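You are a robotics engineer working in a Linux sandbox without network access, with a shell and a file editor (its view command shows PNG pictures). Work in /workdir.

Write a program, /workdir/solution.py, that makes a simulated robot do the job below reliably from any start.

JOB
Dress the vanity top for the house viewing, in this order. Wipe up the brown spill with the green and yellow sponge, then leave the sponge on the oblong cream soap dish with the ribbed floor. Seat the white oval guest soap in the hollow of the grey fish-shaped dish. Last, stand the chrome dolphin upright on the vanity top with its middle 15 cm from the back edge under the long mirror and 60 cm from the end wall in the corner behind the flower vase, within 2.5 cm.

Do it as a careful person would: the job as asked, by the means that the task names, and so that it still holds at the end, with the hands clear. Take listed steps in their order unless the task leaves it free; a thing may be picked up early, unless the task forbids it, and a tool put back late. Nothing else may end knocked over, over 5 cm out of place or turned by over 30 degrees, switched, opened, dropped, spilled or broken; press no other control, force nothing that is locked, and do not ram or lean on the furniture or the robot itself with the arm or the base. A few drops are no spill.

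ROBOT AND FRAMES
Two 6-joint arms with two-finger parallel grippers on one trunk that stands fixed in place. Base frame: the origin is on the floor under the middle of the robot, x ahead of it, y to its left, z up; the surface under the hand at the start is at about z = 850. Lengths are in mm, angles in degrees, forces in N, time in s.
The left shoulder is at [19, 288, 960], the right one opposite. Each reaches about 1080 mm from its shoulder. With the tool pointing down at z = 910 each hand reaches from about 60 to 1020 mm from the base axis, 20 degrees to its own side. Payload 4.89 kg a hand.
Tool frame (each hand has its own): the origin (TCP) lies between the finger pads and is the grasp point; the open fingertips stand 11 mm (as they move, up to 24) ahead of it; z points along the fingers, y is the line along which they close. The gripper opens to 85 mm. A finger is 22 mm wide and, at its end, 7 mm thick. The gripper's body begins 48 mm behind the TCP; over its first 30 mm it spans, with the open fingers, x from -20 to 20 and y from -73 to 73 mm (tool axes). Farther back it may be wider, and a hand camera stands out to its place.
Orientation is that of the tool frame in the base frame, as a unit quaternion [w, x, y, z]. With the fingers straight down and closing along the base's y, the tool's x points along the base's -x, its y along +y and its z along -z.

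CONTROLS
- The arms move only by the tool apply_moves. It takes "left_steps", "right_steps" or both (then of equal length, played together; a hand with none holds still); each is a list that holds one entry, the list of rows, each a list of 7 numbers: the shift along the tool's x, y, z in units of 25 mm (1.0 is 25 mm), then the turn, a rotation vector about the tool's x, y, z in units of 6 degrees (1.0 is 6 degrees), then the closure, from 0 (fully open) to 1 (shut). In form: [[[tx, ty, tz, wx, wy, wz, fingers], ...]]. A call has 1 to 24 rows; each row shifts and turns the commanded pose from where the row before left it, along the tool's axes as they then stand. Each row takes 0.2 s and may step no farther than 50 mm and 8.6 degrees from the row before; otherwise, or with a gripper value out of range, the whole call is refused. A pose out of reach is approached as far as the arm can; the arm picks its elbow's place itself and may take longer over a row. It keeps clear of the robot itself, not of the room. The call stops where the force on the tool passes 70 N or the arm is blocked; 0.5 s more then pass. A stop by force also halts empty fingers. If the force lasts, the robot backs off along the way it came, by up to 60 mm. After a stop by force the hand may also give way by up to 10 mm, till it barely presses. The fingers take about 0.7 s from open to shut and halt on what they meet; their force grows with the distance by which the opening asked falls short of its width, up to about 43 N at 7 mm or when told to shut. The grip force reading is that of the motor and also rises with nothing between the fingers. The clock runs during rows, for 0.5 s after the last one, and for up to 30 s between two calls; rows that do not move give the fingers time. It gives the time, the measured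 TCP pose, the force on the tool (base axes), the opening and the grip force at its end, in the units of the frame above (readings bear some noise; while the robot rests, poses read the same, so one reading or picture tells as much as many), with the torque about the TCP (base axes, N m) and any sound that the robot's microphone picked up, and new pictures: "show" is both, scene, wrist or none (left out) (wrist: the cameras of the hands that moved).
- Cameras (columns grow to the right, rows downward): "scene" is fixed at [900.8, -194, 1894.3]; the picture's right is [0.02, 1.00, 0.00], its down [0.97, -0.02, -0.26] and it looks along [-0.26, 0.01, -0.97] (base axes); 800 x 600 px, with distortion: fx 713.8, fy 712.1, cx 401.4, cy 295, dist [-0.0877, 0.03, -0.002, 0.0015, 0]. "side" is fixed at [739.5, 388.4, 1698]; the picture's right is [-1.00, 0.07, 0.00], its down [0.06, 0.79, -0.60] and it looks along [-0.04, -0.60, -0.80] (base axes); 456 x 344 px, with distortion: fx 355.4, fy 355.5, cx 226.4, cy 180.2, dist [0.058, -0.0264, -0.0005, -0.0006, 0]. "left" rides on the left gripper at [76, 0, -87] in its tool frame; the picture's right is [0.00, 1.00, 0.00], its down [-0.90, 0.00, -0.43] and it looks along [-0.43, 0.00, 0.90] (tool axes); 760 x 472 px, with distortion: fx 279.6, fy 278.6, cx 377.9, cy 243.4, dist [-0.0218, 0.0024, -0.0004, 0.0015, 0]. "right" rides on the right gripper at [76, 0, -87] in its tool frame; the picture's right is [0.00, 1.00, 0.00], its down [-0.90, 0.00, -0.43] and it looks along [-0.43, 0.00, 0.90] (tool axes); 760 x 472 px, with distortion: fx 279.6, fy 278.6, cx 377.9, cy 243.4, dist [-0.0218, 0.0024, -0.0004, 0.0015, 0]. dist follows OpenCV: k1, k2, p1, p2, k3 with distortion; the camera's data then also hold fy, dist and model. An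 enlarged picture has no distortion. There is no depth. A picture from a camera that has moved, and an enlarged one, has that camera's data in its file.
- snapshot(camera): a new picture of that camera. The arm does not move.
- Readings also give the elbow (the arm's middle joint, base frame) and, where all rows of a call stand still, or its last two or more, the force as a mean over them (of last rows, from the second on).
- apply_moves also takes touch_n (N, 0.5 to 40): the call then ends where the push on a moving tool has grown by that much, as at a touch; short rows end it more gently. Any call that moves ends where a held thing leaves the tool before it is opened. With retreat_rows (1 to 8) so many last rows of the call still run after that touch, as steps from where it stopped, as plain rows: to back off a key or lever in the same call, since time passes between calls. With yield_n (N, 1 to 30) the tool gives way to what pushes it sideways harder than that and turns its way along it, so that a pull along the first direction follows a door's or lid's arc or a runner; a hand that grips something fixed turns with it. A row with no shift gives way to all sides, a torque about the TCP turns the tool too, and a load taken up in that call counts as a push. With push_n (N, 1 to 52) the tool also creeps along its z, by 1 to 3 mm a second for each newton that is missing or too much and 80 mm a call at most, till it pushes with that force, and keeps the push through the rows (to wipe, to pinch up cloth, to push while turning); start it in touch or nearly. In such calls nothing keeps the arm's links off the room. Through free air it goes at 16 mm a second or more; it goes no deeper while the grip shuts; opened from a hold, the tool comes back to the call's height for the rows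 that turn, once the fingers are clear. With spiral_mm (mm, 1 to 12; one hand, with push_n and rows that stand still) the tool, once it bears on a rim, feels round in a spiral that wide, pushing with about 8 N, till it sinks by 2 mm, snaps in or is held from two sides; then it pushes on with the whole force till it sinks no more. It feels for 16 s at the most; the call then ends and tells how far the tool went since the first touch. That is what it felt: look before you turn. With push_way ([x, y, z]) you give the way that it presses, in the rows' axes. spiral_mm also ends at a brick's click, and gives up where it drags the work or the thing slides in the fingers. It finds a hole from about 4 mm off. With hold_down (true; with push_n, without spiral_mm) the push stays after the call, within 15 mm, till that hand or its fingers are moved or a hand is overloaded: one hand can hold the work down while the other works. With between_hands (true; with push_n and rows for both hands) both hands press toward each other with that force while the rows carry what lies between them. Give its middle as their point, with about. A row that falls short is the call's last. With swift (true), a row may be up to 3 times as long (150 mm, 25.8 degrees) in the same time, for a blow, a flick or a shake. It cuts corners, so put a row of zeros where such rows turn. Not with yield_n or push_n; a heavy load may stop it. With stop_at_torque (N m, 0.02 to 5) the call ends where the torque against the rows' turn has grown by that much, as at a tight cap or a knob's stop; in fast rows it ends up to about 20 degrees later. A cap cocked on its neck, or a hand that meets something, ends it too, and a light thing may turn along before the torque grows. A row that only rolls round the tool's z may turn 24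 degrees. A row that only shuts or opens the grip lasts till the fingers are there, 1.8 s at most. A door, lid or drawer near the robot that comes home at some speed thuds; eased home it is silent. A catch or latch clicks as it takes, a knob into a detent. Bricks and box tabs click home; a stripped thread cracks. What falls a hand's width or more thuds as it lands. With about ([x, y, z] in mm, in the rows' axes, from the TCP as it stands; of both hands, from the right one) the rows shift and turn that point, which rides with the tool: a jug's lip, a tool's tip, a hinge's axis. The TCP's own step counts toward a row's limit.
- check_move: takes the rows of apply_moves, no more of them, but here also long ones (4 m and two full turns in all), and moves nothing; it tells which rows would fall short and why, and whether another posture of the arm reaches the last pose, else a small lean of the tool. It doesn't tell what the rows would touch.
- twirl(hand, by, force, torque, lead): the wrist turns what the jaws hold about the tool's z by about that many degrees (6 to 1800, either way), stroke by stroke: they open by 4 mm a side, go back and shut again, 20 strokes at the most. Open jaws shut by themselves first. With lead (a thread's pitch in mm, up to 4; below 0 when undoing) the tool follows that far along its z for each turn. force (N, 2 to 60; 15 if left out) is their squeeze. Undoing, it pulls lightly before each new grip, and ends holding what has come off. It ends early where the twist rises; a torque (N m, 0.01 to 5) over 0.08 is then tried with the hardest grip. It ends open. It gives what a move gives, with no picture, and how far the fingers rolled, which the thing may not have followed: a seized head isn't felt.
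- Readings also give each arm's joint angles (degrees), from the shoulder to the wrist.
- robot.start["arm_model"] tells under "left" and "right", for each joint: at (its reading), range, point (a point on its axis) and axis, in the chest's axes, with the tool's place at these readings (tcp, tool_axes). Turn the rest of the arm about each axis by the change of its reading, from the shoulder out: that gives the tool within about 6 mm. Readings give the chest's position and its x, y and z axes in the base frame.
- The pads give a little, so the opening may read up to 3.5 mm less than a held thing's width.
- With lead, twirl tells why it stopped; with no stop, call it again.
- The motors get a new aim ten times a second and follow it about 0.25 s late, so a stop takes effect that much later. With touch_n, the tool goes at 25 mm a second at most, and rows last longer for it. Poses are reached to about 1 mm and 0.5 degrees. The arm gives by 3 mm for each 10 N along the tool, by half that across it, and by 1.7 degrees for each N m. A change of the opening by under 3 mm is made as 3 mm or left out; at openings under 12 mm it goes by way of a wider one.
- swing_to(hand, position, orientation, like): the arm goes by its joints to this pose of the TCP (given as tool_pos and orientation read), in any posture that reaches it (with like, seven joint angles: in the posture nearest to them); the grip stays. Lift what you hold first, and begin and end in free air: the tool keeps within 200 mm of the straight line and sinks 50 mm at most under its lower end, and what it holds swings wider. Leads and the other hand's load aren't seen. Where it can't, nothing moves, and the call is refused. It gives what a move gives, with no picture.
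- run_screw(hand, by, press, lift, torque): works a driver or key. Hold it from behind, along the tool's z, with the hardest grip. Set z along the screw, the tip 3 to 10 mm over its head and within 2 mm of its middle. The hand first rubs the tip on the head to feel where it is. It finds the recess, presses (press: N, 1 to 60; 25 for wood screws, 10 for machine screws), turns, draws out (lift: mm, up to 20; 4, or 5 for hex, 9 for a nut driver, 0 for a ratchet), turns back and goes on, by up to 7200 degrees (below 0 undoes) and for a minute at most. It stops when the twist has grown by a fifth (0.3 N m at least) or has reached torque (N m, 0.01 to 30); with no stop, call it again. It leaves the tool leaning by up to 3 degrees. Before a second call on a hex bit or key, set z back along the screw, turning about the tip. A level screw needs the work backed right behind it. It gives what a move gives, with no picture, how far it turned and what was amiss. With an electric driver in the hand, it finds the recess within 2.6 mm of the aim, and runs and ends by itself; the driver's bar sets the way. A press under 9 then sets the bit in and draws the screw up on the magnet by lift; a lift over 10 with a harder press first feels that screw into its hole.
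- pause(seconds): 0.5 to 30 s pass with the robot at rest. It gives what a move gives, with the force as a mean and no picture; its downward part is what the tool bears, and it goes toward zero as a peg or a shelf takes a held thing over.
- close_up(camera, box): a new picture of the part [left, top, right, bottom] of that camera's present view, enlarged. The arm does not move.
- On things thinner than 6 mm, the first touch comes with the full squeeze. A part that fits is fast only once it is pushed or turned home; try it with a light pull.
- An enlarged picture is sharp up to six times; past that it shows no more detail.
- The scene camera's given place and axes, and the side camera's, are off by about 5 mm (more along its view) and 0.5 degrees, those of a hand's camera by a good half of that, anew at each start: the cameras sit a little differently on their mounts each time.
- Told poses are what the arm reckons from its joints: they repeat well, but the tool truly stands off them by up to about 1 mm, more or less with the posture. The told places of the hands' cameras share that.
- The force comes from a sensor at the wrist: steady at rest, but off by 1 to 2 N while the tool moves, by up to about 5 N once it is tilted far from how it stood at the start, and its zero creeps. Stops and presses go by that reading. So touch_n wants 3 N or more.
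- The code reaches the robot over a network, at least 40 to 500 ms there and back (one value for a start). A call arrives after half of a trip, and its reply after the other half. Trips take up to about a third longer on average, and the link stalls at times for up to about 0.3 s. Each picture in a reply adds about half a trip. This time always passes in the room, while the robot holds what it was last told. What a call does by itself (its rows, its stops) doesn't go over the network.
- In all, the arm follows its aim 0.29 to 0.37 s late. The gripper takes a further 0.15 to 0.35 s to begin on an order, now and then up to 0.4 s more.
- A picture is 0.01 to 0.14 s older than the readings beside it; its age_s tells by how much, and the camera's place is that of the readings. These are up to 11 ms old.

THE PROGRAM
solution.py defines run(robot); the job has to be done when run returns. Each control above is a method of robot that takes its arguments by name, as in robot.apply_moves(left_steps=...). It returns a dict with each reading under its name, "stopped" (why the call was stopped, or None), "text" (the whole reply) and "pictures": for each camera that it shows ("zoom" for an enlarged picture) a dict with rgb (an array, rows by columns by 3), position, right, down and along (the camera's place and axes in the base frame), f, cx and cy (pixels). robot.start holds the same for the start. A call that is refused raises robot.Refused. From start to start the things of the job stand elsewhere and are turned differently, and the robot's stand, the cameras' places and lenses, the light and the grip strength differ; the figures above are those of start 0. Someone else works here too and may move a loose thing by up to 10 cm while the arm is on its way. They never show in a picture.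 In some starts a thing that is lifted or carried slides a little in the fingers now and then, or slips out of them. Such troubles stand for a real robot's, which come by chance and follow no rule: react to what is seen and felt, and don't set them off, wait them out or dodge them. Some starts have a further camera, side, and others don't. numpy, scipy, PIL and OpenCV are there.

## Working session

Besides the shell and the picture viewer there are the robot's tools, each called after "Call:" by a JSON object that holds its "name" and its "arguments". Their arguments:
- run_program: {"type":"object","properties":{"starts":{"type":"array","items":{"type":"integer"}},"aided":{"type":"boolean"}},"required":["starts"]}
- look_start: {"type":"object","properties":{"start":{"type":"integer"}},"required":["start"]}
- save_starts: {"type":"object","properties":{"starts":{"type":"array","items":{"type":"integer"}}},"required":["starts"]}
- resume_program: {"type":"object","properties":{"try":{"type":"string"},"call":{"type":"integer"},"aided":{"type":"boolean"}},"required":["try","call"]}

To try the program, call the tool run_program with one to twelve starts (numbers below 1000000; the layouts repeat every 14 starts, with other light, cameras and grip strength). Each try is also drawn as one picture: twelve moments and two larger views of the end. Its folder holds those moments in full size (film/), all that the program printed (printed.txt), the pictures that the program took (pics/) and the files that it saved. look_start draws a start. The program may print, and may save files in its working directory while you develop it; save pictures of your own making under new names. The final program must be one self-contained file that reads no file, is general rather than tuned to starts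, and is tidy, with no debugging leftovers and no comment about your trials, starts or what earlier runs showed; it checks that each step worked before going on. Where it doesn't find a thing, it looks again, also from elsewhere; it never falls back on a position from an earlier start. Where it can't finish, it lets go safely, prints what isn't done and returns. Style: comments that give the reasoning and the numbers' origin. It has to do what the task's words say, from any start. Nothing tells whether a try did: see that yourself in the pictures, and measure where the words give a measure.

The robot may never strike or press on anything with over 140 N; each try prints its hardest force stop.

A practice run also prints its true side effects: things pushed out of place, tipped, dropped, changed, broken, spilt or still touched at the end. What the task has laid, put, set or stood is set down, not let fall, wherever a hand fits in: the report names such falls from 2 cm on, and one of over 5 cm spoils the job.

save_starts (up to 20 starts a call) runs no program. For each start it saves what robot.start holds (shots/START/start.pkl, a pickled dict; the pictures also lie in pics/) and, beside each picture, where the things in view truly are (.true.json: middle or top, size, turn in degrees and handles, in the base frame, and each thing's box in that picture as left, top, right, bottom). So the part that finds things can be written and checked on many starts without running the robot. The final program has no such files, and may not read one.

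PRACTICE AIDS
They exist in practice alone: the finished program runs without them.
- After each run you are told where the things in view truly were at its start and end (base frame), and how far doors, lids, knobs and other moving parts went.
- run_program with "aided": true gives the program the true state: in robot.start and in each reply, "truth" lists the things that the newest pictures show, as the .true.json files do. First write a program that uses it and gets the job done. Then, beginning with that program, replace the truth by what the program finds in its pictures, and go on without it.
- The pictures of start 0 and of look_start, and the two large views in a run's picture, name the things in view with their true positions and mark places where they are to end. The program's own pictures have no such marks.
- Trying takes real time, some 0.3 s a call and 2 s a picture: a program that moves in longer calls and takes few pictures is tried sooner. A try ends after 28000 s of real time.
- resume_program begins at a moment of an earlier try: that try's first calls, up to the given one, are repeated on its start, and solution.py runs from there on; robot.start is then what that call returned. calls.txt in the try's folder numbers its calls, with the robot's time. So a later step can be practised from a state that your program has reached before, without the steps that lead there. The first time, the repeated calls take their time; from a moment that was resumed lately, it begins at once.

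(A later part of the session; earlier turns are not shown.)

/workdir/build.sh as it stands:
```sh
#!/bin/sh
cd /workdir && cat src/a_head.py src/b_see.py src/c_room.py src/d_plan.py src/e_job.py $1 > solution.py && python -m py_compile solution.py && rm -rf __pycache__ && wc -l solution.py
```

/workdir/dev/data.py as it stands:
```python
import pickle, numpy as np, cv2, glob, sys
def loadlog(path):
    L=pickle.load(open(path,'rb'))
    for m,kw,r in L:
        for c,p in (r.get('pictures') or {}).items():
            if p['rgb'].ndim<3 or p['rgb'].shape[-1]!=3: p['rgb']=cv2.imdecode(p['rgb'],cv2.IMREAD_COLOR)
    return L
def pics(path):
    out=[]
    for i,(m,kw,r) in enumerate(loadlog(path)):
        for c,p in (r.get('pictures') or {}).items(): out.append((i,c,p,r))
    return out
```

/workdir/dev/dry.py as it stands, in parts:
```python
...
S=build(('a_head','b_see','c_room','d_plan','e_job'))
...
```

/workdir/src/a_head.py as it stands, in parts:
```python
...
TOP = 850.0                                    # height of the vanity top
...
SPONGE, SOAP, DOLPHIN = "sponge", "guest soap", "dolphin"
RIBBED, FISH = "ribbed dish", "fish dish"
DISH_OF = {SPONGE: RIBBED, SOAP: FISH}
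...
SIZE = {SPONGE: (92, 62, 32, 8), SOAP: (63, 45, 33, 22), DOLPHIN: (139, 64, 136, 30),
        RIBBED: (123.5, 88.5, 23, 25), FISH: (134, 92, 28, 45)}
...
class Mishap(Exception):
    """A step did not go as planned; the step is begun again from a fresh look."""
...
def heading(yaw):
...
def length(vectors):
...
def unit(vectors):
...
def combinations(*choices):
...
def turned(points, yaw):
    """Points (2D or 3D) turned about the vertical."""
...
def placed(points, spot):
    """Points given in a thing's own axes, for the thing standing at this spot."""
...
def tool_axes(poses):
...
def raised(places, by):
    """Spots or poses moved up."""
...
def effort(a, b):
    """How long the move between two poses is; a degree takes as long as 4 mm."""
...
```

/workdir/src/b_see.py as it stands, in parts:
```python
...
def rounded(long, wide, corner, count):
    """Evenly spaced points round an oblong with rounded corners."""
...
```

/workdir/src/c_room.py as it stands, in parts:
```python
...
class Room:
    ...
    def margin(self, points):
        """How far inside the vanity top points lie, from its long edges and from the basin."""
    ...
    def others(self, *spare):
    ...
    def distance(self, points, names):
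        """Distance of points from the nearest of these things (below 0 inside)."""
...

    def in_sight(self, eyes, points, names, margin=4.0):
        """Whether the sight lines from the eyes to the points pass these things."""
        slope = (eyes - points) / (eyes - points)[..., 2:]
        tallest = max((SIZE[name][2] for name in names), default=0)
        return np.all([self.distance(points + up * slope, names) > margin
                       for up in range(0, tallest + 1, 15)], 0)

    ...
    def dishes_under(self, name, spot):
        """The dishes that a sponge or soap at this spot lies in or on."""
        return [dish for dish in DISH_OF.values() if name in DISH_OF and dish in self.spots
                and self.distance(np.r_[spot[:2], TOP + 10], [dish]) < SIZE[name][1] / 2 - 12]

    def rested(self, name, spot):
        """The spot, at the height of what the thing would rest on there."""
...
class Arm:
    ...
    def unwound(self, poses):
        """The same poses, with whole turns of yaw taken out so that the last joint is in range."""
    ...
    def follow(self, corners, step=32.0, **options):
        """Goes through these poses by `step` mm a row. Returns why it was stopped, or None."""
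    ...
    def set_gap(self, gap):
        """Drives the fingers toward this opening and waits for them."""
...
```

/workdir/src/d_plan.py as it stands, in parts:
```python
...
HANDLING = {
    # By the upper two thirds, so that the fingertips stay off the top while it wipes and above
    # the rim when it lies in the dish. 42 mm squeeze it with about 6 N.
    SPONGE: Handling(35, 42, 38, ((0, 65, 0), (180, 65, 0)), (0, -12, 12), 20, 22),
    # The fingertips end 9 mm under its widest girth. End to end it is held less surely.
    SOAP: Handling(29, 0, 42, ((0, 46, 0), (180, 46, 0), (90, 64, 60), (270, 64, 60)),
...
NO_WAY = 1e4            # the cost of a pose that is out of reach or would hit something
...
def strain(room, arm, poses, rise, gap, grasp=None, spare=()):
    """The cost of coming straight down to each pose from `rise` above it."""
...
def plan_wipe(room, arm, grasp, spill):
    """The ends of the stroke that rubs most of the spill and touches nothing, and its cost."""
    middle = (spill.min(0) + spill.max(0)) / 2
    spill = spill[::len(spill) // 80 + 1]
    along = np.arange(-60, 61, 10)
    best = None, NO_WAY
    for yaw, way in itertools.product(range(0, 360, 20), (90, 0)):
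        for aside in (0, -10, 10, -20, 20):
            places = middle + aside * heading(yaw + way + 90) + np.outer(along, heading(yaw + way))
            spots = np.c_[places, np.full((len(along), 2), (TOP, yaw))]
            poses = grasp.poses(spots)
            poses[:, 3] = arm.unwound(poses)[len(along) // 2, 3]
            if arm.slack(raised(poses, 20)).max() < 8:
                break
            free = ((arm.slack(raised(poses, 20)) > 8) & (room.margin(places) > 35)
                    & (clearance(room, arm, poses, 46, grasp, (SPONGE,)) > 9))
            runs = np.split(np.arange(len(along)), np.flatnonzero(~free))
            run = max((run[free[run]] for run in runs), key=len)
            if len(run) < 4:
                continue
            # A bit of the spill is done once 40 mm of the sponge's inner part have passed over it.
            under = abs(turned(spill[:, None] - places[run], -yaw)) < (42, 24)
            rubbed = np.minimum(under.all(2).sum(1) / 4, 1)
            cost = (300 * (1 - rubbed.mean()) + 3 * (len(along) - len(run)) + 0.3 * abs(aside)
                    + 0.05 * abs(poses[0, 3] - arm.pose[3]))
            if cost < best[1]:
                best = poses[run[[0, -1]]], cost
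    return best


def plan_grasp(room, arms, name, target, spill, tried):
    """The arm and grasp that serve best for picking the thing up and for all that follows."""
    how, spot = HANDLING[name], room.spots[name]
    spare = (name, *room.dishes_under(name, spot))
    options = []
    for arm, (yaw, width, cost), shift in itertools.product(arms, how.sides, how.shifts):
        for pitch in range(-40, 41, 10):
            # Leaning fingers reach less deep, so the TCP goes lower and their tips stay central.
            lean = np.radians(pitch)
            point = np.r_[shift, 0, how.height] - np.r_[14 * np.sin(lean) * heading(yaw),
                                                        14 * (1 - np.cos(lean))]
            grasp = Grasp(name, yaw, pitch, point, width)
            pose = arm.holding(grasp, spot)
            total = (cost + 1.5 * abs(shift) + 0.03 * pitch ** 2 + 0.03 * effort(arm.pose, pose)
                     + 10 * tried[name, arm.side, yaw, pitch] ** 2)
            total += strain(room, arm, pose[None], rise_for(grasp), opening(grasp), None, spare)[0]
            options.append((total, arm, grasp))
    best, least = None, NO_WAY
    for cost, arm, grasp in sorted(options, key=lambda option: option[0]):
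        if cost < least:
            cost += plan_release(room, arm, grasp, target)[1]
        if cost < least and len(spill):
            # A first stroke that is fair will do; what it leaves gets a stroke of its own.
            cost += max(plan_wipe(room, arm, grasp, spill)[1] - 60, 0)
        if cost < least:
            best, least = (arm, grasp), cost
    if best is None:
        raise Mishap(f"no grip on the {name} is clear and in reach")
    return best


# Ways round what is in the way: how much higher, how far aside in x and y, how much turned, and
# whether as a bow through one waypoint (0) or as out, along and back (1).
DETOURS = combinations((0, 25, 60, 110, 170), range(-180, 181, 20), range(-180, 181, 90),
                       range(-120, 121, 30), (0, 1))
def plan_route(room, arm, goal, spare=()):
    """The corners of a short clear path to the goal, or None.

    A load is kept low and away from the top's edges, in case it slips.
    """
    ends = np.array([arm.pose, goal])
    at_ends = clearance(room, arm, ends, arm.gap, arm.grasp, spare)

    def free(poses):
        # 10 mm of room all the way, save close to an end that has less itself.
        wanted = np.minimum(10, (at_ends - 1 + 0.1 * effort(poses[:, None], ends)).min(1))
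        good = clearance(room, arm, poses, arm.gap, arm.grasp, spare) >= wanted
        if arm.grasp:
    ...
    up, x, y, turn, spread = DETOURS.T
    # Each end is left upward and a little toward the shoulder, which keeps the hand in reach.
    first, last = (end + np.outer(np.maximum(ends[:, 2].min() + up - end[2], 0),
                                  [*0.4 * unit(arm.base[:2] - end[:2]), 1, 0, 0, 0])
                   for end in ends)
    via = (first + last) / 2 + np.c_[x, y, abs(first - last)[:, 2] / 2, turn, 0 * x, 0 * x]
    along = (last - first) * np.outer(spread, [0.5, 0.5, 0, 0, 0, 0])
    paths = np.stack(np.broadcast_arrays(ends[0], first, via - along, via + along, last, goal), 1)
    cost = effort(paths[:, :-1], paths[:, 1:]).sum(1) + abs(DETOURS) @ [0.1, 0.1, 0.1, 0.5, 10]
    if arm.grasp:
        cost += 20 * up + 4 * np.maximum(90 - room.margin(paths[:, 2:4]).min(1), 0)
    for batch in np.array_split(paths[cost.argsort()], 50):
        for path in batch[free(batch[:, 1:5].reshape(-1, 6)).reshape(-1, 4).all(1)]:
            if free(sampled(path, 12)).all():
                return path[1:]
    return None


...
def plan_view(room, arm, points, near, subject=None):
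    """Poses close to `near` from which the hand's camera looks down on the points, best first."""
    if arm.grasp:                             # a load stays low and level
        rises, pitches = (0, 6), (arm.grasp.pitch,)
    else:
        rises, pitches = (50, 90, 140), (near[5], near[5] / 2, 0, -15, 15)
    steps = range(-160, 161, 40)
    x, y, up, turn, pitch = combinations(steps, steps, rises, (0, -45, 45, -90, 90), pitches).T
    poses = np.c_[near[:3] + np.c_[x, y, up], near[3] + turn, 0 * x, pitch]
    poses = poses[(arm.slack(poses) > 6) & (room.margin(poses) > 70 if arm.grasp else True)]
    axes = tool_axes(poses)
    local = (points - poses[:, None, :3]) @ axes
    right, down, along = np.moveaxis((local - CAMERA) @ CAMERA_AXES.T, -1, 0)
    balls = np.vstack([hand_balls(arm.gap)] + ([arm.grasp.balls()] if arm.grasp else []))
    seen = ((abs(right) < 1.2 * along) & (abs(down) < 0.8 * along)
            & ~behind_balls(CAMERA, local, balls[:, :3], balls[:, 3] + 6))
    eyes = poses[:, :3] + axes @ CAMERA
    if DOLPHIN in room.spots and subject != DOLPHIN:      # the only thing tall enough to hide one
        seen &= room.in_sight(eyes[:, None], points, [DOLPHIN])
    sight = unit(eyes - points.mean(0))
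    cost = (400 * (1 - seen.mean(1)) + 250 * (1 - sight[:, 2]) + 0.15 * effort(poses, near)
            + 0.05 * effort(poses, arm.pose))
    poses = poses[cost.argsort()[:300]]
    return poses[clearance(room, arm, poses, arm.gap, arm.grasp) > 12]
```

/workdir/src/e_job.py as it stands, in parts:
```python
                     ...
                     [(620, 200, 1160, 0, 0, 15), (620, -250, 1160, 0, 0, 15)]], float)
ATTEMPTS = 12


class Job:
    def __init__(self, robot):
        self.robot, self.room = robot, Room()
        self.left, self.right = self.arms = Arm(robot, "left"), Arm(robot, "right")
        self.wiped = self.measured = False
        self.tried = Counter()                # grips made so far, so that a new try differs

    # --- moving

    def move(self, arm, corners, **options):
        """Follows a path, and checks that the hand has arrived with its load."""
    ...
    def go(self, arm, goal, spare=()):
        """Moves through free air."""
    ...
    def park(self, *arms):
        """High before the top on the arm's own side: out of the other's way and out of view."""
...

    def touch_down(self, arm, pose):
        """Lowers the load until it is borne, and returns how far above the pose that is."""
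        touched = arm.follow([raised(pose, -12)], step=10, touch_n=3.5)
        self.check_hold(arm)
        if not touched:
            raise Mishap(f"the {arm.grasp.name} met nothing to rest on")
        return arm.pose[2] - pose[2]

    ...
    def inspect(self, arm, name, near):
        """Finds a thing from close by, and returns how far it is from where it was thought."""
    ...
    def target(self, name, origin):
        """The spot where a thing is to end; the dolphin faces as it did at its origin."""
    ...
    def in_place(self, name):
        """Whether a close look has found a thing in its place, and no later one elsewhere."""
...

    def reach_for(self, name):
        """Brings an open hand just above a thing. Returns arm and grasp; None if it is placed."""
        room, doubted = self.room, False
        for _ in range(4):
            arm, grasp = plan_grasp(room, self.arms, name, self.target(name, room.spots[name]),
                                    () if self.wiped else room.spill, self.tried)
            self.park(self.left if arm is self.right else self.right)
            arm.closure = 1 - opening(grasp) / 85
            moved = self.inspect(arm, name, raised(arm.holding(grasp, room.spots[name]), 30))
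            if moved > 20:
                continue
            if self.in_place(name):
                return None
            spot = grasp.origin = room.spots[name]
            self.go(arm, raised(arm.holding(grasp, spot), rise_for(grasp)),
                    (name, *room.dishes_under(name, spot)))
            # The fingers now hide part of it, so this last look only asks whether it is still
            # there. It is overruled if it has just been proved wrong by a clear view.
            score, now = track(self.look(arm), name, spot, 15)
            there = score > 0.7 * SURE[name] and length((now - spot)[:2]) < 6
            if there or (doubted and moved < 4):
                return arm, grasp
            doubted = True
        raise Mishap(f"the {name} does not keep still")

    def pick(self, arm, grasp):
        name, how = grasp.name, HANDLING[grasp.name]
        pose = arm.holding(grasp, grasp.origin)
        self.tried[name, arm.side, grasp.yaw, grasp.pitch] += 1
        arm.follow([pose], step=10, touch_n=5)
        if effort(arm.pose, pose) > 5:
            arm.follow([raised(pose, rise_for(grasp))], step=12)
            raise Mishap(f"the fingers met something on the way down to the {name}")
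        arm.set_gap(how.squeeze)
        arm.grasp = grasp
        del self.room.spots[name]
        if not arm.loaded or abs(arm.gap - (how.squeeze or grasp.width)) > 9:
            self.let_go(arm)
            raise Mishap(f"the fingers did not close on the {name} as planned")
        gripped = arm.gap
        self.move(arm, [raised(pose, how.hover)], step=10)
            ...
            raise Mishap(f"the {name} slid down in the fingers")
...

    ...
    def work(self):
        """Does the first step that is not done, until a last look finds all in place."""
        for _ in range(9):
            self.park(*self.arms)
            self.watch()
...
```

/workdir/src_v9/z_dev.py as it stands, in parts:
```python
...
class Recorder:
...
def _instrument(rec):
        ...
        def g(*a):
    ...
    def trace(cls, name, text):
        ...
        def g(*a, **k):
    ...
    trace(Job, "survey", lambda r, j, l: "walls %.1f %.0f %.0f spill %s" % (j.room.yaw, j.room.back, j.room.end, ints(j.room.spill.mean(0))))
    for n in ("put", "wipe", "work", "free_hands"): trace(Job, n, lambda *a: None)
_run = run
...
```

```bash
cd /workdir && for s in 58 60 63; do echo "== $s"; grep -v " loc " runs/011_start$s/debug.txt | cut -c1-150 | awk '!seen[substr($0, index($0," "))]++' | head -60; done; cat dev/mp.py
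```

```text
== 58
13 survey walls 0.5 976 1055 spill [652, -124]
19 reach_for sponge left yaw 180 pitch 0 pt [0, 0, 35] last 0.88
22 [truth] sponge [587, 57, 850, 145] -> [586, 57, 878, 145]
23 pick gap 43.2 force 4.4
24 [truth] sponge [586, 57, 878, 145] -> [688, -78, 861, 140]
25 STOP stopped in row 3 (left hand): the force on the tool changed by as much
25 [truth] sponge [688, -78, 861, 140] -> [688, -78, 851, 140]
25 touch_down sponge +6.0 gap 43.2 force 5.9 pose [688, -77, 885, -40, 0, 0]
27 [truth] sponge [685, -80, 850, 140] -> [688, -77, 880, 140]
28 [truth] sponge [688, -77, 880, 140] -> [768, -76, 887, 140]
29 remains 0 of 848
30 [truth] sponge [768, -77, 886, 140] -> [756, -26, 886, 160]
32 [truth] sponge [756, -26, 886, 160] -> [756, 29, 886, 160]
32 INJECT drop sponge at 66 [755, 29, 894, -200]
33 [truth] sponge [756, 29, 886, 160] -> [752, 20, 862, 157]
35 MISHAP in put the sponge slipped out of the fingers
51 reach_for sponge right yaw 180 pitch 0 pt [0, 0, 35] last 0.63
53 [truth] ribbed dish [756, 96, 850, -20] -> [758, 85, 850, -27]
54 [truth] sponge [751, 18, 862, 156] -> [750, 17, 890, 156]
55 pick gap 43.2 force 5.1
56 [truth] sponge [750, 17, 890, 155] -> [748, 22, 898, 28]
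57 [truth] sponge [748, 22, 898, 28] -> [758, -24, 900, 160]
59 [truth] sponge [758, -24, 900, 160] -> [758, 84, 892, 153]
60 STOP stopped in row 4 (right hand): the force on the tool changed by as muc
60 [truth] sponge [758, 84, 892, 153] -> [758, 84, 870, 152]
60 touch_down sponge -2.6 gap 43.6 force 6.0 pose [757, 85, 897, -27, 0, 0]
61 [truth] sponge [758, 84, 870, 152] -> [757, 82, 864, 152]
70 reach_for guest soap right yaw 0 pitch 0 pt [0, 0, 29] last 0.75
73 [truth] guest soap [831, -307, 850, 53] -> [830, -306, 892, 53]
74 pick gap 46.1 force 36.8
75 [truth] guest soap [830, -306, 892, 53] -> [824, -151, 899, 47]
75 INJECT drop guest soap at 58 [823, -152, 898, 46]
76 [truth] guest soap [824, -151, 899, 47] -> [824, -175, 850, 22]
78 MISHAP in put the guest soap slipped out of the fingers
90 MISHAP in reach_for no grip on the guest soap is clear and in reach
162 cpu 198
== 60
13 survey walls -0.5 1081 1044 spill [749, -120]
19 reach_for sponge right yaw 180 pitch 30 pt [7, 0, 33] last 0.74
22 [truth] sponge [750, 133, 850, 135] -> [751, 131, 878, 135]
23 pick gap 43.6 force 4.8
24 [truth] sponge [751, 131, 878, 135] -> [761, -61, 861, 160]
25 STOP stopped in row 3 (right hand): the force on the tool changed by as muc
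25 [truth] sponge [761, -61, 861, 160] -> [762, -61, 851, 160]
25 touch_down sponge +6.3 gap 43.9 force 5.2 pose [752, -57, 883, -20, 0, 30]
26 [truth] sponge [762, -61, 851, 160] -> [762, -65, 850, 160]
27 [truth] sponge [762, -65, 850, 160] -> [762, -62, 880, 160]
28 [truth] sponge [762, -62, 880, 160] -> [802, -61, 886, 160]
30 [truth] sponge [803, -61, 886, 160] -> [722, -13, 886, 25]
31 remains 0 of 843
32 [truth] sponge [722, -13, 886, 25] -> [914, -148, 885, 7]
34 [truth] sponge [914, -149, 885, 8] -> [936, -47, 885, 34]
34 INJECT drop sponge at 68 [932, -50, 892, -146]
35 [truth] sponge [936, -47, 885, 34] -> [936, -60, 868, 31]
37 MISHAP in put the sponge slipped out of the fingers
55 reach_for sponge right yaw 0 pitch 30 pt [-7, 0, 33] last 0.39
57 [truth] sponge [936, -60, 868, 31] -> [940, -62, 865, 28]
58 [truth] sponge [940, -62, 865, 28] -> [943, -63, 895, 28]
59 pick gap 43.6 force 4.4
60 [truth] sponge [943, -63, 895, 28] -> [916, -151, 892, 4]
62 [truth] sponge [916, -151, 892, 4] -> [952, 19, 885, 52]
63 STOP stopped in row 4 (right hand): the force on the tool changed by as muc
63 [truth] sponge [952, 19, 885, 52] -> [952, 20, 870, 53]
63 touch_down sponge +6.5 gap 43.9 force 5.0 pose [942, 10, 895, 53, 0, 30]
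64 [truth] sponge [952, 20, 870, 53] -> [946, 23, 866, 57]
73 reach_for guest soap right yaw 0 pitch 0 pt [0, 0, 29] last 0.76
76 [truth] guest soap [731, -213, 850, 91] -> [731, -214, 892, 91]
77 pick gap 46.1 force 26.9
78 [truth] guest soap [731, -214, 893, 91] -> [846, -157, 899, 159]
78 INJECT drop guest soap at 57 [845, -157, 899, 155]
79 [truth] guest soap [846, -157, 899, 159] -> [864, -148, 859, 148]
81 MISHAP in put the guest soap slipped out of the fingers
101 reach_for guest soap right yaw 180 pitch 0 pt [0, 0, 29] last 0.75
103 MISHAP in pick the fingers met something on the way down to the guest soap
116 reach_for guest soap right yaw 180 pitch 10 pt [2, 0, 29] last 0.79
117 [truth] guest soap [864, -148, 859, 148] -> [863, -143, 859, 144]
131 reach_for guest soap right yaw 0 pitch -10 pt [2, 0, 29] last 0.79
133 [truth] guest soap [863, -142, 859, 143] -> [869, -148, 870, 135]
133 [truth] fish dish [899, -147, 850, -19] -> [908, -150, 850, -28]
134 [truth] guest soap [869, -148, 870, 135] -> [875, -152, 864, 155]
135 MISHAP in pick the fingers did not close on the guest soap as planned
154 reach_for guest soap right yaw 0 pitch 10 pt [-2, 0, 29] last 0.66
156 [truth] guest soap [875, -152, 864, 155] -> [875, -153, 870, 130]
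157 [truth] guest soap [875, -153, 870, 130] -> [876, -152, 865, 151]
175 reach_for guest soap right yaw 180 pitch -10 pt [-2, 0, 29] last 0.75
177 [truth] fish dish [909, -151, 850, -30] -> [907, -141, 850, -20]
178 [truth] guest soap [877, -151, 867, 140] -> [876, -151, 906, 142]
178 [truth] fish dish [907, -141, 850, -20] -> [899, -148, 876, -21]
179 pick gap 37.1 force 27.2
180 [truth] guest soap [876, -151, 906, 142] -> [848, -192, 911, -111]
180 [truth] fish dish [899, -148, 876, -21] -> [838, -171, 880, 86]
181 [truth] guest soap [848, -192, 911, -111] -> [824, -229, 911, -25]
181 [truth] fish dish [838, -171, 880, 86] -> [803, -239, 879, 175]
183 [truth] guest soap [824, -229, 911, -25] -> [823, -107, 911, -69]
183 [truth] fish dish [803, -239, 879, 175] -> [802, -100, 879, 130]
185 [truth] guest soap [824, -107, 911, -69] -> [903, -68, 912, -22]
185 [truth] fish dish [802, -100, 879, 130] -> [883, -79, 880, 175]
== 63
13 survey walls 0.0 1082 1101 spill [745, -172]
19 reach_for sponge left yaw 0 pitch 30 pt [-7, 0, 33] last 0.74
22 [truth] sponge [831, 63, 850, 20] -> [832, 65, 879, 20]
23 pick gap 43.2 force 4.8
24 [truth] sponge [832, 65, 879, 20] -> [725, -113, 861, 20]
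25 STOP stopped in row 3 (left hand): the force on the tool changed by as much
25 [truth] sponge [725, -113, 861, 20] -> [725, -113, 851, 21]
25 touch_down sponge +4.9 gap 43.2 force 5.2 pose [716, -117, 883, 20, 0, 30]
26 [truth] sponge [725, -113, 851, 21] -> [726, -117, 850, 21]
27 [truth] sponge [726, -117, 850, 21] -> [725, -113, 881, 21]
28 [truth] sponge [725, -113, 881, 21] -> [725, -74, 887, 21]
29 remains 0 of 826
30 [truth] sponge [725, -74, 887, 21] -> [798, 83, 892, 93]
32 [truth] sponge [798, 83, 892, 93] -> [939, 14, 889, 93]
32 INJECT drop sponge at 29 [941, 17, 896, -87]
33 [truth] sponge [939, 14, 889, 93] -> [951, 14, 868, 91]
35 MISHAP in put the sponge slipped out of the fingers
47 MISHAP in reach_for no grip on the sponge is clear and in reach
127 cpu 187
import sys, glob, cv2, numpy as np
from montage import montage
from data import loadlog
# usage: mp.py cols run:call[,call] ...
ims=[]
for a in sys.argv[2:]:
    run,calls=a.split(':'); L=loadlog(f'/workdir/runs/{run}/log.pkl')
    for c in calls.split(','):
        for cam,p in L[int(c)][2]['pictures'].items():
            im=p['rgb']; im=cv2.resize(im,(int(472*im.shape[1]/im.shape[0]),472)); cv2.putText(im,f'{run} {c} {cam}',(5,20),0,.6,(255,0,0),2); ims.append(im)
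montage(ims,int(sys.argv[1]),'/workdir/dev/a.png')
```

```bash
cd /workdir && cp -r src src_v10 && python - <<'EOF'
def sub(path, old, new):
    s = open(path).read()
    assert s.count(old) == 1, (path, old, s.count(old))
    open(path, "w").write(s.replace(old, new))

sub("src/c_room.py", '''    def in_sight(self, eyes, points, names, margin=4.0):
''', '''    def crowding(self, places, name, spare=()):
        """By how much a thing on the top under these places would be too near an edge or a thing.

        A finger needs 25 mm beside it.
        """
        below = places[..., :3] * (1, 1, 0) + (0, 0, TOP + 10)
        apart = self.distance(below, self.others(name, *spare)) - SIZE[name][0] / 2
        return np.maximum(25 - apart, 0) + np.maximum(90 - self.margin(below), 0)

    def in_sight(self, eyes, points, names, margin=4.0):
''')
sub("src/c_room.py", '''        return [dish for dish in DISH_OF.values() if name in DISH_OF and dish in self.spots
                and self.distance(np.r_[spot[:2], TOP + 10], [dish]) < SIZE[name][1] / 2 - 12]
''', '''        def under(dish):                      # beside a dish it tucks at most 12 mm under the rim
            offset = turned((spot - self.spots[dish])[:2], -self.spots[dish][3])
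            return length(offset / (np.add(SIZE[dish][:2], SIZE[name][1]) / 2 - 12)) < 1

        return [dish for dish in DISH_OF.values()
                if name in DISH_OF and dish in self.spots and under(dish)]
''')

sub("src/d_plan.py", '''    """The arm and grasp that serve best for picking the thing up and for all that follows."""
    how, spot = HANDLING[name], room.spots[name]
    spare = (name, *room.dishes_under(name, spot))
    options = []
''', '''    """The arm and grasp that serve best for picking the thing up and all that follows, or None."""
    how, spot = HANDLING[name], room.spots[name]
    spare = (name, *room.dishes_under(name, spot))
    if name == SOAP and FISH in spare:        # the fingers might pinch the dish's wall with it
        return None
    options = []
''')
sub("src/d_plan.py", '''    if best is None:
        raise Mishap(f"no grip on the {name} is clear and in reach")
    return best

''', '''    return best


def plan_nudge(room, arms, name):
    """The arm and the stroke with which the shut fingertips push a thing to a better place.

    That is the middle of its dish if it lies on this, or else 45 mm out into the open.
    """
    spot, dish = room.spots[name], DISH_OF.get(name)
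    if dish in room.dishes_under(name, spot):             # the fingertips pass just over the rim
        shifts, costs, height = [room.spots[dish][:2] - spot[:2]], [0], SIZE[dish][2] + 2
    else:
        shifts, height = 45 * heading(np.arange(0, 360, 15)), 10
        start, *later = (room.crowding(spot[:3] + np.pad(share * shifts, ((0, 0), (0, 1))), name)
                         for share in (0, 0.3, 1))
        costs = np.where(later[0] > start + 1, NO_WAY, 10 * later[1])
    ring = turned(rounded(*SIZE[name][:2], SIZE[name][3], 24), spot[3])
    # The push comes from a flat side of the fingers, which lies 11 or 7 mm from their middle.
    turn, pitch = combinations((0, 90, 180, 270), range(-40, 41, 10)).T
    flank = np.where(turn % 180, 7, 11)
    best, least = None, NO_WAY
    for arm, (shift, cost) in itertools.product(arms, zip(shifts, costs)):
        way = unit(shift)
        tips = spot[:2] + np.outer((ring @ way).min() - flank, way)
        poses = np.c_[tips, TOP + height + 11 * abs(np.sin(np.radians(pitch))),
                      turn + np.degrees(np.arctan2(way[1], way[0])), 0 * turn, pitch]
        poses[:, :3] -= 24 * tool_axes(poses)[:, :, 2]    # shut, they end 24 mm ahead of the TCP
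        first, last = (arm.unwound(poses) + np.r_[by, 0, 0, 0, 0] for by in (-12 * way, shift))
        total = (cost + 0.03 * pitch ** 2 + 0.03 * effort(arm.pose, first)
                 + strain(room, arm, first, 45, 0) + strain(room, arm, last, 45, 0, None, (name,)))
        if total.min() < least:
            best, least = (arm, first[total.argmin()], last[total.argmin()]), total.min()
    if best is None:
        raise Mishap(f"the {name} can be neither gripped nor pushed free")
    return best

''')
sub("src/d_plan.py", '''    A load is kept low and away from the top's edges, in case it slips.
''', '''    A load is kept low and away from the top's edges and from other things, in case it slips.
''')
sub("src/d_plan.py", '''    cost = effort(paths[:, :-1], paths[:, 1:]).sum(1) + abs(DETOURS) @ [0.1, 0.1, 0.1, 0.5, 10]
    if arm.grasp:
        cost += 20 * up + 4 * np.maximum(90 - room.margin(paths[:, 2:4]).min(1), 0)
''', '''    legs = effort(paths[:, :-1], paths[:, 1:])
    cost = legs.sum(1) + abs(DETOURS) @ [0.1, 0.1, 0.1, 0.5, 10]
    if arm.grasp:
        passed = np.linspace(paths[:, :-1, :3], paths[:, 1:, :3], 11)[1::2]
        cost += 20 * up + (legs * room.crowding(passed, arm.grasp.name, spare).mean(0)).sum(1) / 15
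''')
sub("src/d_plan.py", '''            + 0.05 * effort(poses, arm.pose))
    poses = poses''', '''            + 0.05 * effort(poses, arm.pose))
    if arm.grasp:
        cost += room.crowding(poses, arm.grasp.name)
    poses = poses''')

sub("src/e_job.py", '''        """Brings an open hand just above a thing. Returns arm and grasp; None if it is placed."""
        room, doubted = self.room, False
        for _ in range(4):
            arm, grasp = plan_grasp(room, self.arms, name, self.target(name, room.spots[name]),
                                    () if self.wiped else room.spill, self.tried)
            self.park(self.left if arm is self.right else self.right)
''', '''        """Brings an open hand just above a thing, and returns arm and grasp.

        Returns None if the thing proves to be in its place, or had to be nudged instead.
        """
        room, doubted = self.room, False
        for _ in range(4):
            plan = plan_grasp(room, self.arms, name, self.target(name, room.spots[name]),
                              () if self.wiped else room.spill, self.tried)
            if plan is None:
                self.nudge(name)
                return None
            arm, grasp = plan
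            self.make_way(arm)
''')
sub("src/e_job.py", '''    def touch_down(self, arm, pose):
''', '''    def make_way(self, arm):
        self.park(self.left if arm is self.right else self.right)

    def touch_down(self, arm, pose):
''')
sub("src/e_job.py", '''    def reach_for(self, name):
''', '''    def nudge(self, name):
        """Gently pushes a thing that the fingers cannot get round, if a close look agrees."""
        arm, first, _ = plan_nudge(self.room, self.arms, name)
        self.make_way(arm)
        if self.inspect(arm, name, raised(first, 30)) > 6 or self.in_place(name):
            return
        _, first, last = plan_nudge(self.room, [arm], name)
        arm.set_gap(0)
        self.go(arm, raised(first, 45))
        arm.follow([first, last], step=10, touch_n=5)     # sponge and soap slide with under 1 N
        self.move(arm, [raised(arm.pose + 0.15 * (first - last), 50)], step=12)
        arm.set_gap(85)
        self.inspect(arm, name, arm.pose)

    def reach_for(self, name):
''')
sub("src/e_job.py", "abs(arm.gap - (how.squeeze or grasp.width)) > 9:", "abs(arm.gap - (how.squeeze or grasp.width)) > 5:")
sub("src/e_job.py", """        for _ in range(9):
            self.park(*self.arms)""", """        for _ in range(12):
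            self.park(*self.arms)""")
sub("src/z_dev.py", '''    for n in ("put",''', '''    trace(Job, "nudge", lambda r, j, n: n)
    for n in ("put",''')
EOF
./build.sh && awk 'length > 100 {print FILENAME": "FNR": "length}' src/[a-e]_*.py; grep -h "pick gap" runs/0{08,09,10}*/debug.txt | awk '{print int($4)}' | sort -n | uniq -c; cat dev/dry.py
```

```text
1242 solution.py
      2 34
      7 35
     31 36
      2 40
      2 41
      5 42
     22 43
      5 44
     10 45
     22 46
      1 47
      3 63
"""Planner dry runs on (perturbed) layouts with a kinematic stand-in and perfect perception."""
from ev import *
S=build(('a_head','b_see','c_room','d_plan','e_job'))
import ev; ev.S=S
from scipy.spatial.transform import Rotation as Rot
S.mount_error=lambda *a: np.zeros(3); S.Picture=lambda *a: None; S.track=lambda p,n,spot,r:(1,spot)
class Fake:
    class Refused(Exception): pass
    def __init__(s,start): s.start=start; s.state={k:v for k,v in start.items() if k not in('pictures','arm_model')}; s.high={}; s.rows=0; s.least=99
    def pause(s,seconds): return dict(s.state)
    def apply_moves(s,left_steps=None,right_steps=None,**kw):
        h,st=('left',left_steps) if left_steps else ('right',right_steps); arm=getattr(s.job,h)
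        p=np.array(s.state[h+'_tool_pos']);R=Rot.from_quat(np.roll(s.state[h+'_orientation'],-1)); s.state=dict(s.state,stopped=None)
        for r in st[0]:
            s.rows+=1; assert np.linalg.norm(r[:3])<=2 and np.linalg.norm(r[3:6])<=8.6/6 and 0<=r[6]<=1
            p=p+R.apply(np.array(r[:3])*25);R=R*Rot.from_rotvec(np.array(r[3:6])*6,degrees=True)
            if arm.grasp: n=arm.grasp.name; s.high[n]=max(s.high.get(n,0),round(p[2]-850-arm.grasp.point[2]))
        if kw.get('touch_n')==3.5: p=p+[0,0,12]; s.state['stopped']='touch'
        gap=85*(1-r[6]); held=gap<43 and (s.width is not None)
        s.state.update({h+'_tool_pos':list(p),h+'_orientation':list(np.roll(R.as_quat(),1)),h+'_finger_gap':max(gap,s.width) if held else gap,h+'_finger_force':10 if held else 0})
        return dict(s.state)
class Dry(S.Job):
    def look(s,arm=None): return None
    def refine(s,*a): pass
    def watch(s): pass
    def survey(s,l): s.park(*s.arms)
    def inspect(s,arm,name,near):
        for _ in s.views(arm,S.marks(name,s.room.spots[name]),near,name): s.room.doubts[name]=4; return 0
        raise S.Mishap(f'no view of {name}')
    def pick(s,arm,g): s.robot.width=42 if g.name==S.SPONGE else g.width; s.robot.gr.append(f'{arm.side[0]}{g.yaw}/{g.pitch}'); super().pick(arm,g)
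    def remains(s,arm,st):
        for _ in s.views(arm,np.c_[st.mean(0)+45*S.heading(np.arange(0,360,20)),np.full(18,850)],arm.pose): return []
        raise S.Mishap('no view of spill')
def layout(st,seed):
    d=pickle.load(open(f'../shots/{st}/start.pkl','rb')); _,_,_,_,T,_,v=next(shots(st))
    room=S.Room(); room.back,room.end=v[0]+250,850-v[1]; room.spots=dict(T); room.doubts={n:4 for n in T}
    g=S.square(50,2)[:,:2]; room.spill=v[:2]+(-82,78)+g[((g/(39,29))**2).sum(1)<1]; what=''
    rng=np.random.default_rng(seed*100+st)
    while seed:
        n=list(S.SURE)[rng.integers(5)]; sp=T[n]+np.r_[rng.uniform(40,100)*S.heading(rng.uniform(0,360)),0,rng.uniform(-25,25)]
        ring=S.marks(n,sp)[16:]+(0,0,10); room.spots[n]=sp
        if room.distance(ring,room.others(n)).min()>10 and room.margin(ring).min()>10 and room.distance(np.c_[room.spill,np.full(len(room.spill),860)],[n]).min()>15 and np.linalg.norm(sp[:2]-room.at(150,600)[:2])>(110 if n in(S.FISH,S.RIBBED) else 0):
            what=f'{n} {np.round(sp-T[n]).astype(int)[:2]}'; break
        room.spots[n]=T[n]
    return d,room,what
def one(st,seed):
    d,room,what=layout(st,seed); f=Fake(d); f.width=None; f.gr=[]; job=Dry(f); f.job=job; job.room=room; t=time.time(); log=[]
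    for a in range(3):
        try: job.free_hands(); job.work(); break
        except S.Mishap as m: log.append(str(m))
    else: log.append('FAILED')
    return f'{st}/{seed} {what}: {f.gr} high {list(f.high.values())} rows {f.rows} {time.time()-t:.0f}s {log}',log,f
if __name__=='__main__':
    for seed in map(int,sys.argv[1].split(',')):
        for st in (map(int,sys.argv[2].split(',')) if len(sys.argv)>2 else range(14)):
            text,log,f=one(st,seed)
            if log or max(f.high.values(),default=0)>58 or len(sys.argv)>2 or seed==0: print(text,flush=True)
```

```bash
cd /workdir && python - <<'EOF'
def sub(path, old, new):
    s = open(path).read()
    assert s.count(old) == 1, (path, old, s.count(old))
    open(path, "w").write(s.replace(old, new))
sub("src/e_job.py", '''        arm, first, _ = plan_nudge(self.room, self.arms, name)
        self.make_way(arm)
''', '''        self.nudges += 1
        if self.nudges > NUDGES:
            raise Mishap(f"no grip on the {name} is clear and in reach")
        arm, first, _ = plan_nudge(self.room, self.arms, name)
        self.make_way(arm)
''')
sub("src/e_job.py", "ATTEMPTS = 12\n", "ATTEMPTS, NUDGES = 12, 8                  # at most, in all\n")
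sub("src/e_job.py", """so that a new try differs
""", """so that a new try differs
        self.nudges = 0
""")
sub("dev/dry.py", "    def remains(s,arm,st):", """    def nudge(s,name):
        arm,a,b=S.plan_nudge(s.room,s.arms,name); s.robot.width=None; super().nudge(name); d=(b-a)[:2]; d=d-12*S.unit(d)
        s.room.spots[name]=s.room.rested(name,s.room.spots[name]+np.r_[d,0,0]); s.robot.gr.append(f'N{arm.side[0]}{np.round(d)}/{a[5]:.0f}')
    def remains(s,arm,st):""")
sub("dev/dry.py", "    while seed:\n", """    while seed>=100:
        n=[S.SOAP,S.SOAP,S.SPONGE][rng.integers(3)]; o=S.DISH_OF[n] if rng.random()<.7 else S.DOLPHIN
        sp=np.r_[T[o][:2]+rng.uniform(15,130)*S.heading(rng.uniform(0,360)),850,rng.uniform(0,180)]; room.spots[n]=sp=room.rested(n,sp)
        ring=S.placed(np.c_[S.rounded(*S.SIZE[n][:2],S.SIZE[n][3],24),np.full(24,10)],sp); gap=room.distance(ring,[o]).min()
        inside=room.dishes_under(n,sp)==[o] and np.linalg.norm((sp-T[o])[:2])<36
        if (inside or -5<gap<6) and room.distance(ring,room.others(n,o)).min()>0 and room.margin(ring).min()>10 and room.distance(np.c_[room.spill,np.full(len(room.spill),860)],[n]).min()>5:
            return d,room,f'{n} {"in" if inside else "by"} {o} {np.round(sp-T[o]).astype(int)[[0,1,3]]}'
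        room.spots[n]=T[n]
    while seed:
""")
sub("dev/dry.py", "if log or max(", "if log or any(g[0]=='N' for g in f.gr) or max(")
EOF
./build.sh && cd dev && export OMP_NUM_THREADS=1 OPENBLAS_NUM_THREADS=1 && (timeout 560 python dry.py 0,100 > /tmp/d1.txt 2>&1 & timeout 560 python dry.py 101,102 > /tmp/d2.txt 2>&1; wait); cat /tmp/d1.txt /tmp/d2.txt | cut -c1-220
```

```text
1246 solution.py
0/0 : ['l0/10', 'r0/0', 'r180/0'] high [46, 48, 20] rows 283 7s []
1/0 : ['r0/20', 'r0/0', 'r180/0'] high [46, 48, 20] rows 312 6s []
2/0 : ['l180/0', 'r0/0', 'r180/0'] high [46, 42, 20] rows 301 6s []
3/0 : ['l0/-30', 'r0/-20', 'r180/0'] high [46, 52, 20] rows 286 9s []
4/0 : ['r180/30', 'r0/0', 'r180/0'] high [46, 48, 20] rows 339 10s []
5/0 : ['r0/20', 'r0/-10', 'r180/0'] high [46, 50, 20] rows 351 9s []
6/0 : ['l0/-20', 'r180/0', 'r180/0'] high [46, 48, 20] rows 323 8s []
7/0 : ['l0/30', 'r0/20', 'r180/10'] high [49, 48, 20] rows 322 7s []
8/0 : ['r0/10', 'r180/0', 'r180/0'] high [46, 48, 20] rows 293 6s []
9/0 : ['l0/0', 'r180/10', 'r180/0'] high [46, 48, 20] rows 293 5s []
10/0 : ['l180/0', 'r180/0', 'r180/0'] high [44, 48, 20] rows 333 8s []
11/0 : ['l180/0', 'r90/20', 'r180/0'] high [46, 48, 20] rows 286 7s []
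12/0 : ['l0/-10', 'r0/-20', 'r180/0'] high [46, 48, 20] rows 333 8s []
13/0 : ['r0/0', 'r180/0', 'r180/0'] high [46, 48, 20] rows 320 8s []
3/100 sponge by ribbed dish [ 11  55 140]: ['Nl[-11. -55.]/20', 'r0/40', 'r0/-20', 'r180/0'] high [51, 52, 20] rows 374 6s []
5/100 guest soap in fish dish [ 31   0 -28]: ['r0/20', 'Nr[-31.  -0.]/30', 'r180/0'] high [46, 20] rows 287 6s []
7/100 guest soap in fish dish [  8 -20 107]: ['l0/30', 'Nr[-8. 20.]/20', 'r180/10'] high [49, 20] rows 288 6s []
9/100 guest soap by fish dish [94 11 31]: ['l0/0'] high [46] rows 130 5s ['the guest soap can be neither gripped nor pushed free', 'the guest soap can be neither gripped nor pushed free', 'the guest soap can be neither g
10/100 guest soap in fish dish [ 12 -25 132]: ['l180/0', 'Nr[-12.  25.]/-10', 'r180/0'] high [44, 20] rows 273 5s []
13/100 guest soap in fish dish [14 27 49]: ['r0/0', 'Nr[-14. -27.]/10', 'r180/0'] high [46, 20] rows 273 7s []
0/101 guest soap in fish dish [-3 24 22]: ['l0/10', 'Nr[  3. -24.]/20', 'r180/0'] high [46, 20] rows 264 7s []
3/101 guest soap in fish dish [-33   2  25]: ['l0/-30', 'Nr[33. -2.]/20', 'r180/0'] high [46, 20] rows 274 7s []
8/101 guest soap in fish dish [-17   6 217]: ['r0/10', 'Nr[17. -6.]/20', 'r180/0'] high [46, 20] rows 257 4s []
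9/101 guest soap in fish dish [-16  14  80]: ['l0/0', 'Nr[ 16. -14.]/20', 'r180/0'] high [46, 20] rows 261 5s []
10/101 guest soap in fish dish [-17   9 199]: ['l180/0', 'Nr[17. -9.]/20', 'r180/0'] high [44, 20] rows 275 6s []
13/101 sponge by dolphin [-73 -25 275]: ['r180/-30', 'r0/30', 'r180/-30'] high [38] rows 140 14s ['the right hand has no clear way', 'the right hand has no clear way', 'the right hand has no clear way', 'FAILED']
6/102 guest soap in fish dish [  3 -26 -87]: ['l0/-20', 'Nr[-3. 26.]/20', 'r180/0'] high [46, 20] rows 288 7s []
7/102 sponge by ribbed dish [  2 -39   3]: ['Nr[-2. 39.]/30'] high [] rows 87 1s ['the sponge can be neither gripped nor pushed free', 'the sponge can be neither gripped nor pushed free', 'the sponge can be neither gripp
8/102 guest soap by fish dish [-41  89 182]: ['r0/10', 'Nr[-39. -23.]/0', 'r180/10', 'r180/0'] high [46, 48, 20] rows 390 7s []
9/102 guest soap in fish dish [ 18  -6 100]: ['l0/0', 'Nr[-18.   6.]/-30', 'r180/0'] high [46, 20] rows 261 5s []
10/102 guest soap in fish dish [ -8 -22 265]: ['l180/0', 'Nr[ 8. 22.]/20', 'r180/0'] high [44, 20] rows 277 6s []
12/102 guest soap by fish dish [ 82  39 275]: ['l0/-10', 'Nr[  0. -45.]/20', 'r180/30', 'r180/0'] high [46, 48, 20] rows 395 9s []
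13/102 guest soap in fish dish [-3 29 88]: ['r0/0', 'Nr[  3. -29.]/20', 'r180/0'] high [46, 20] rows 275 7s []
```

```bash
cd /workdir && ./build.sh "src/z_dev.py src/z_fault.py"
```

```text
1361 solution.py
```

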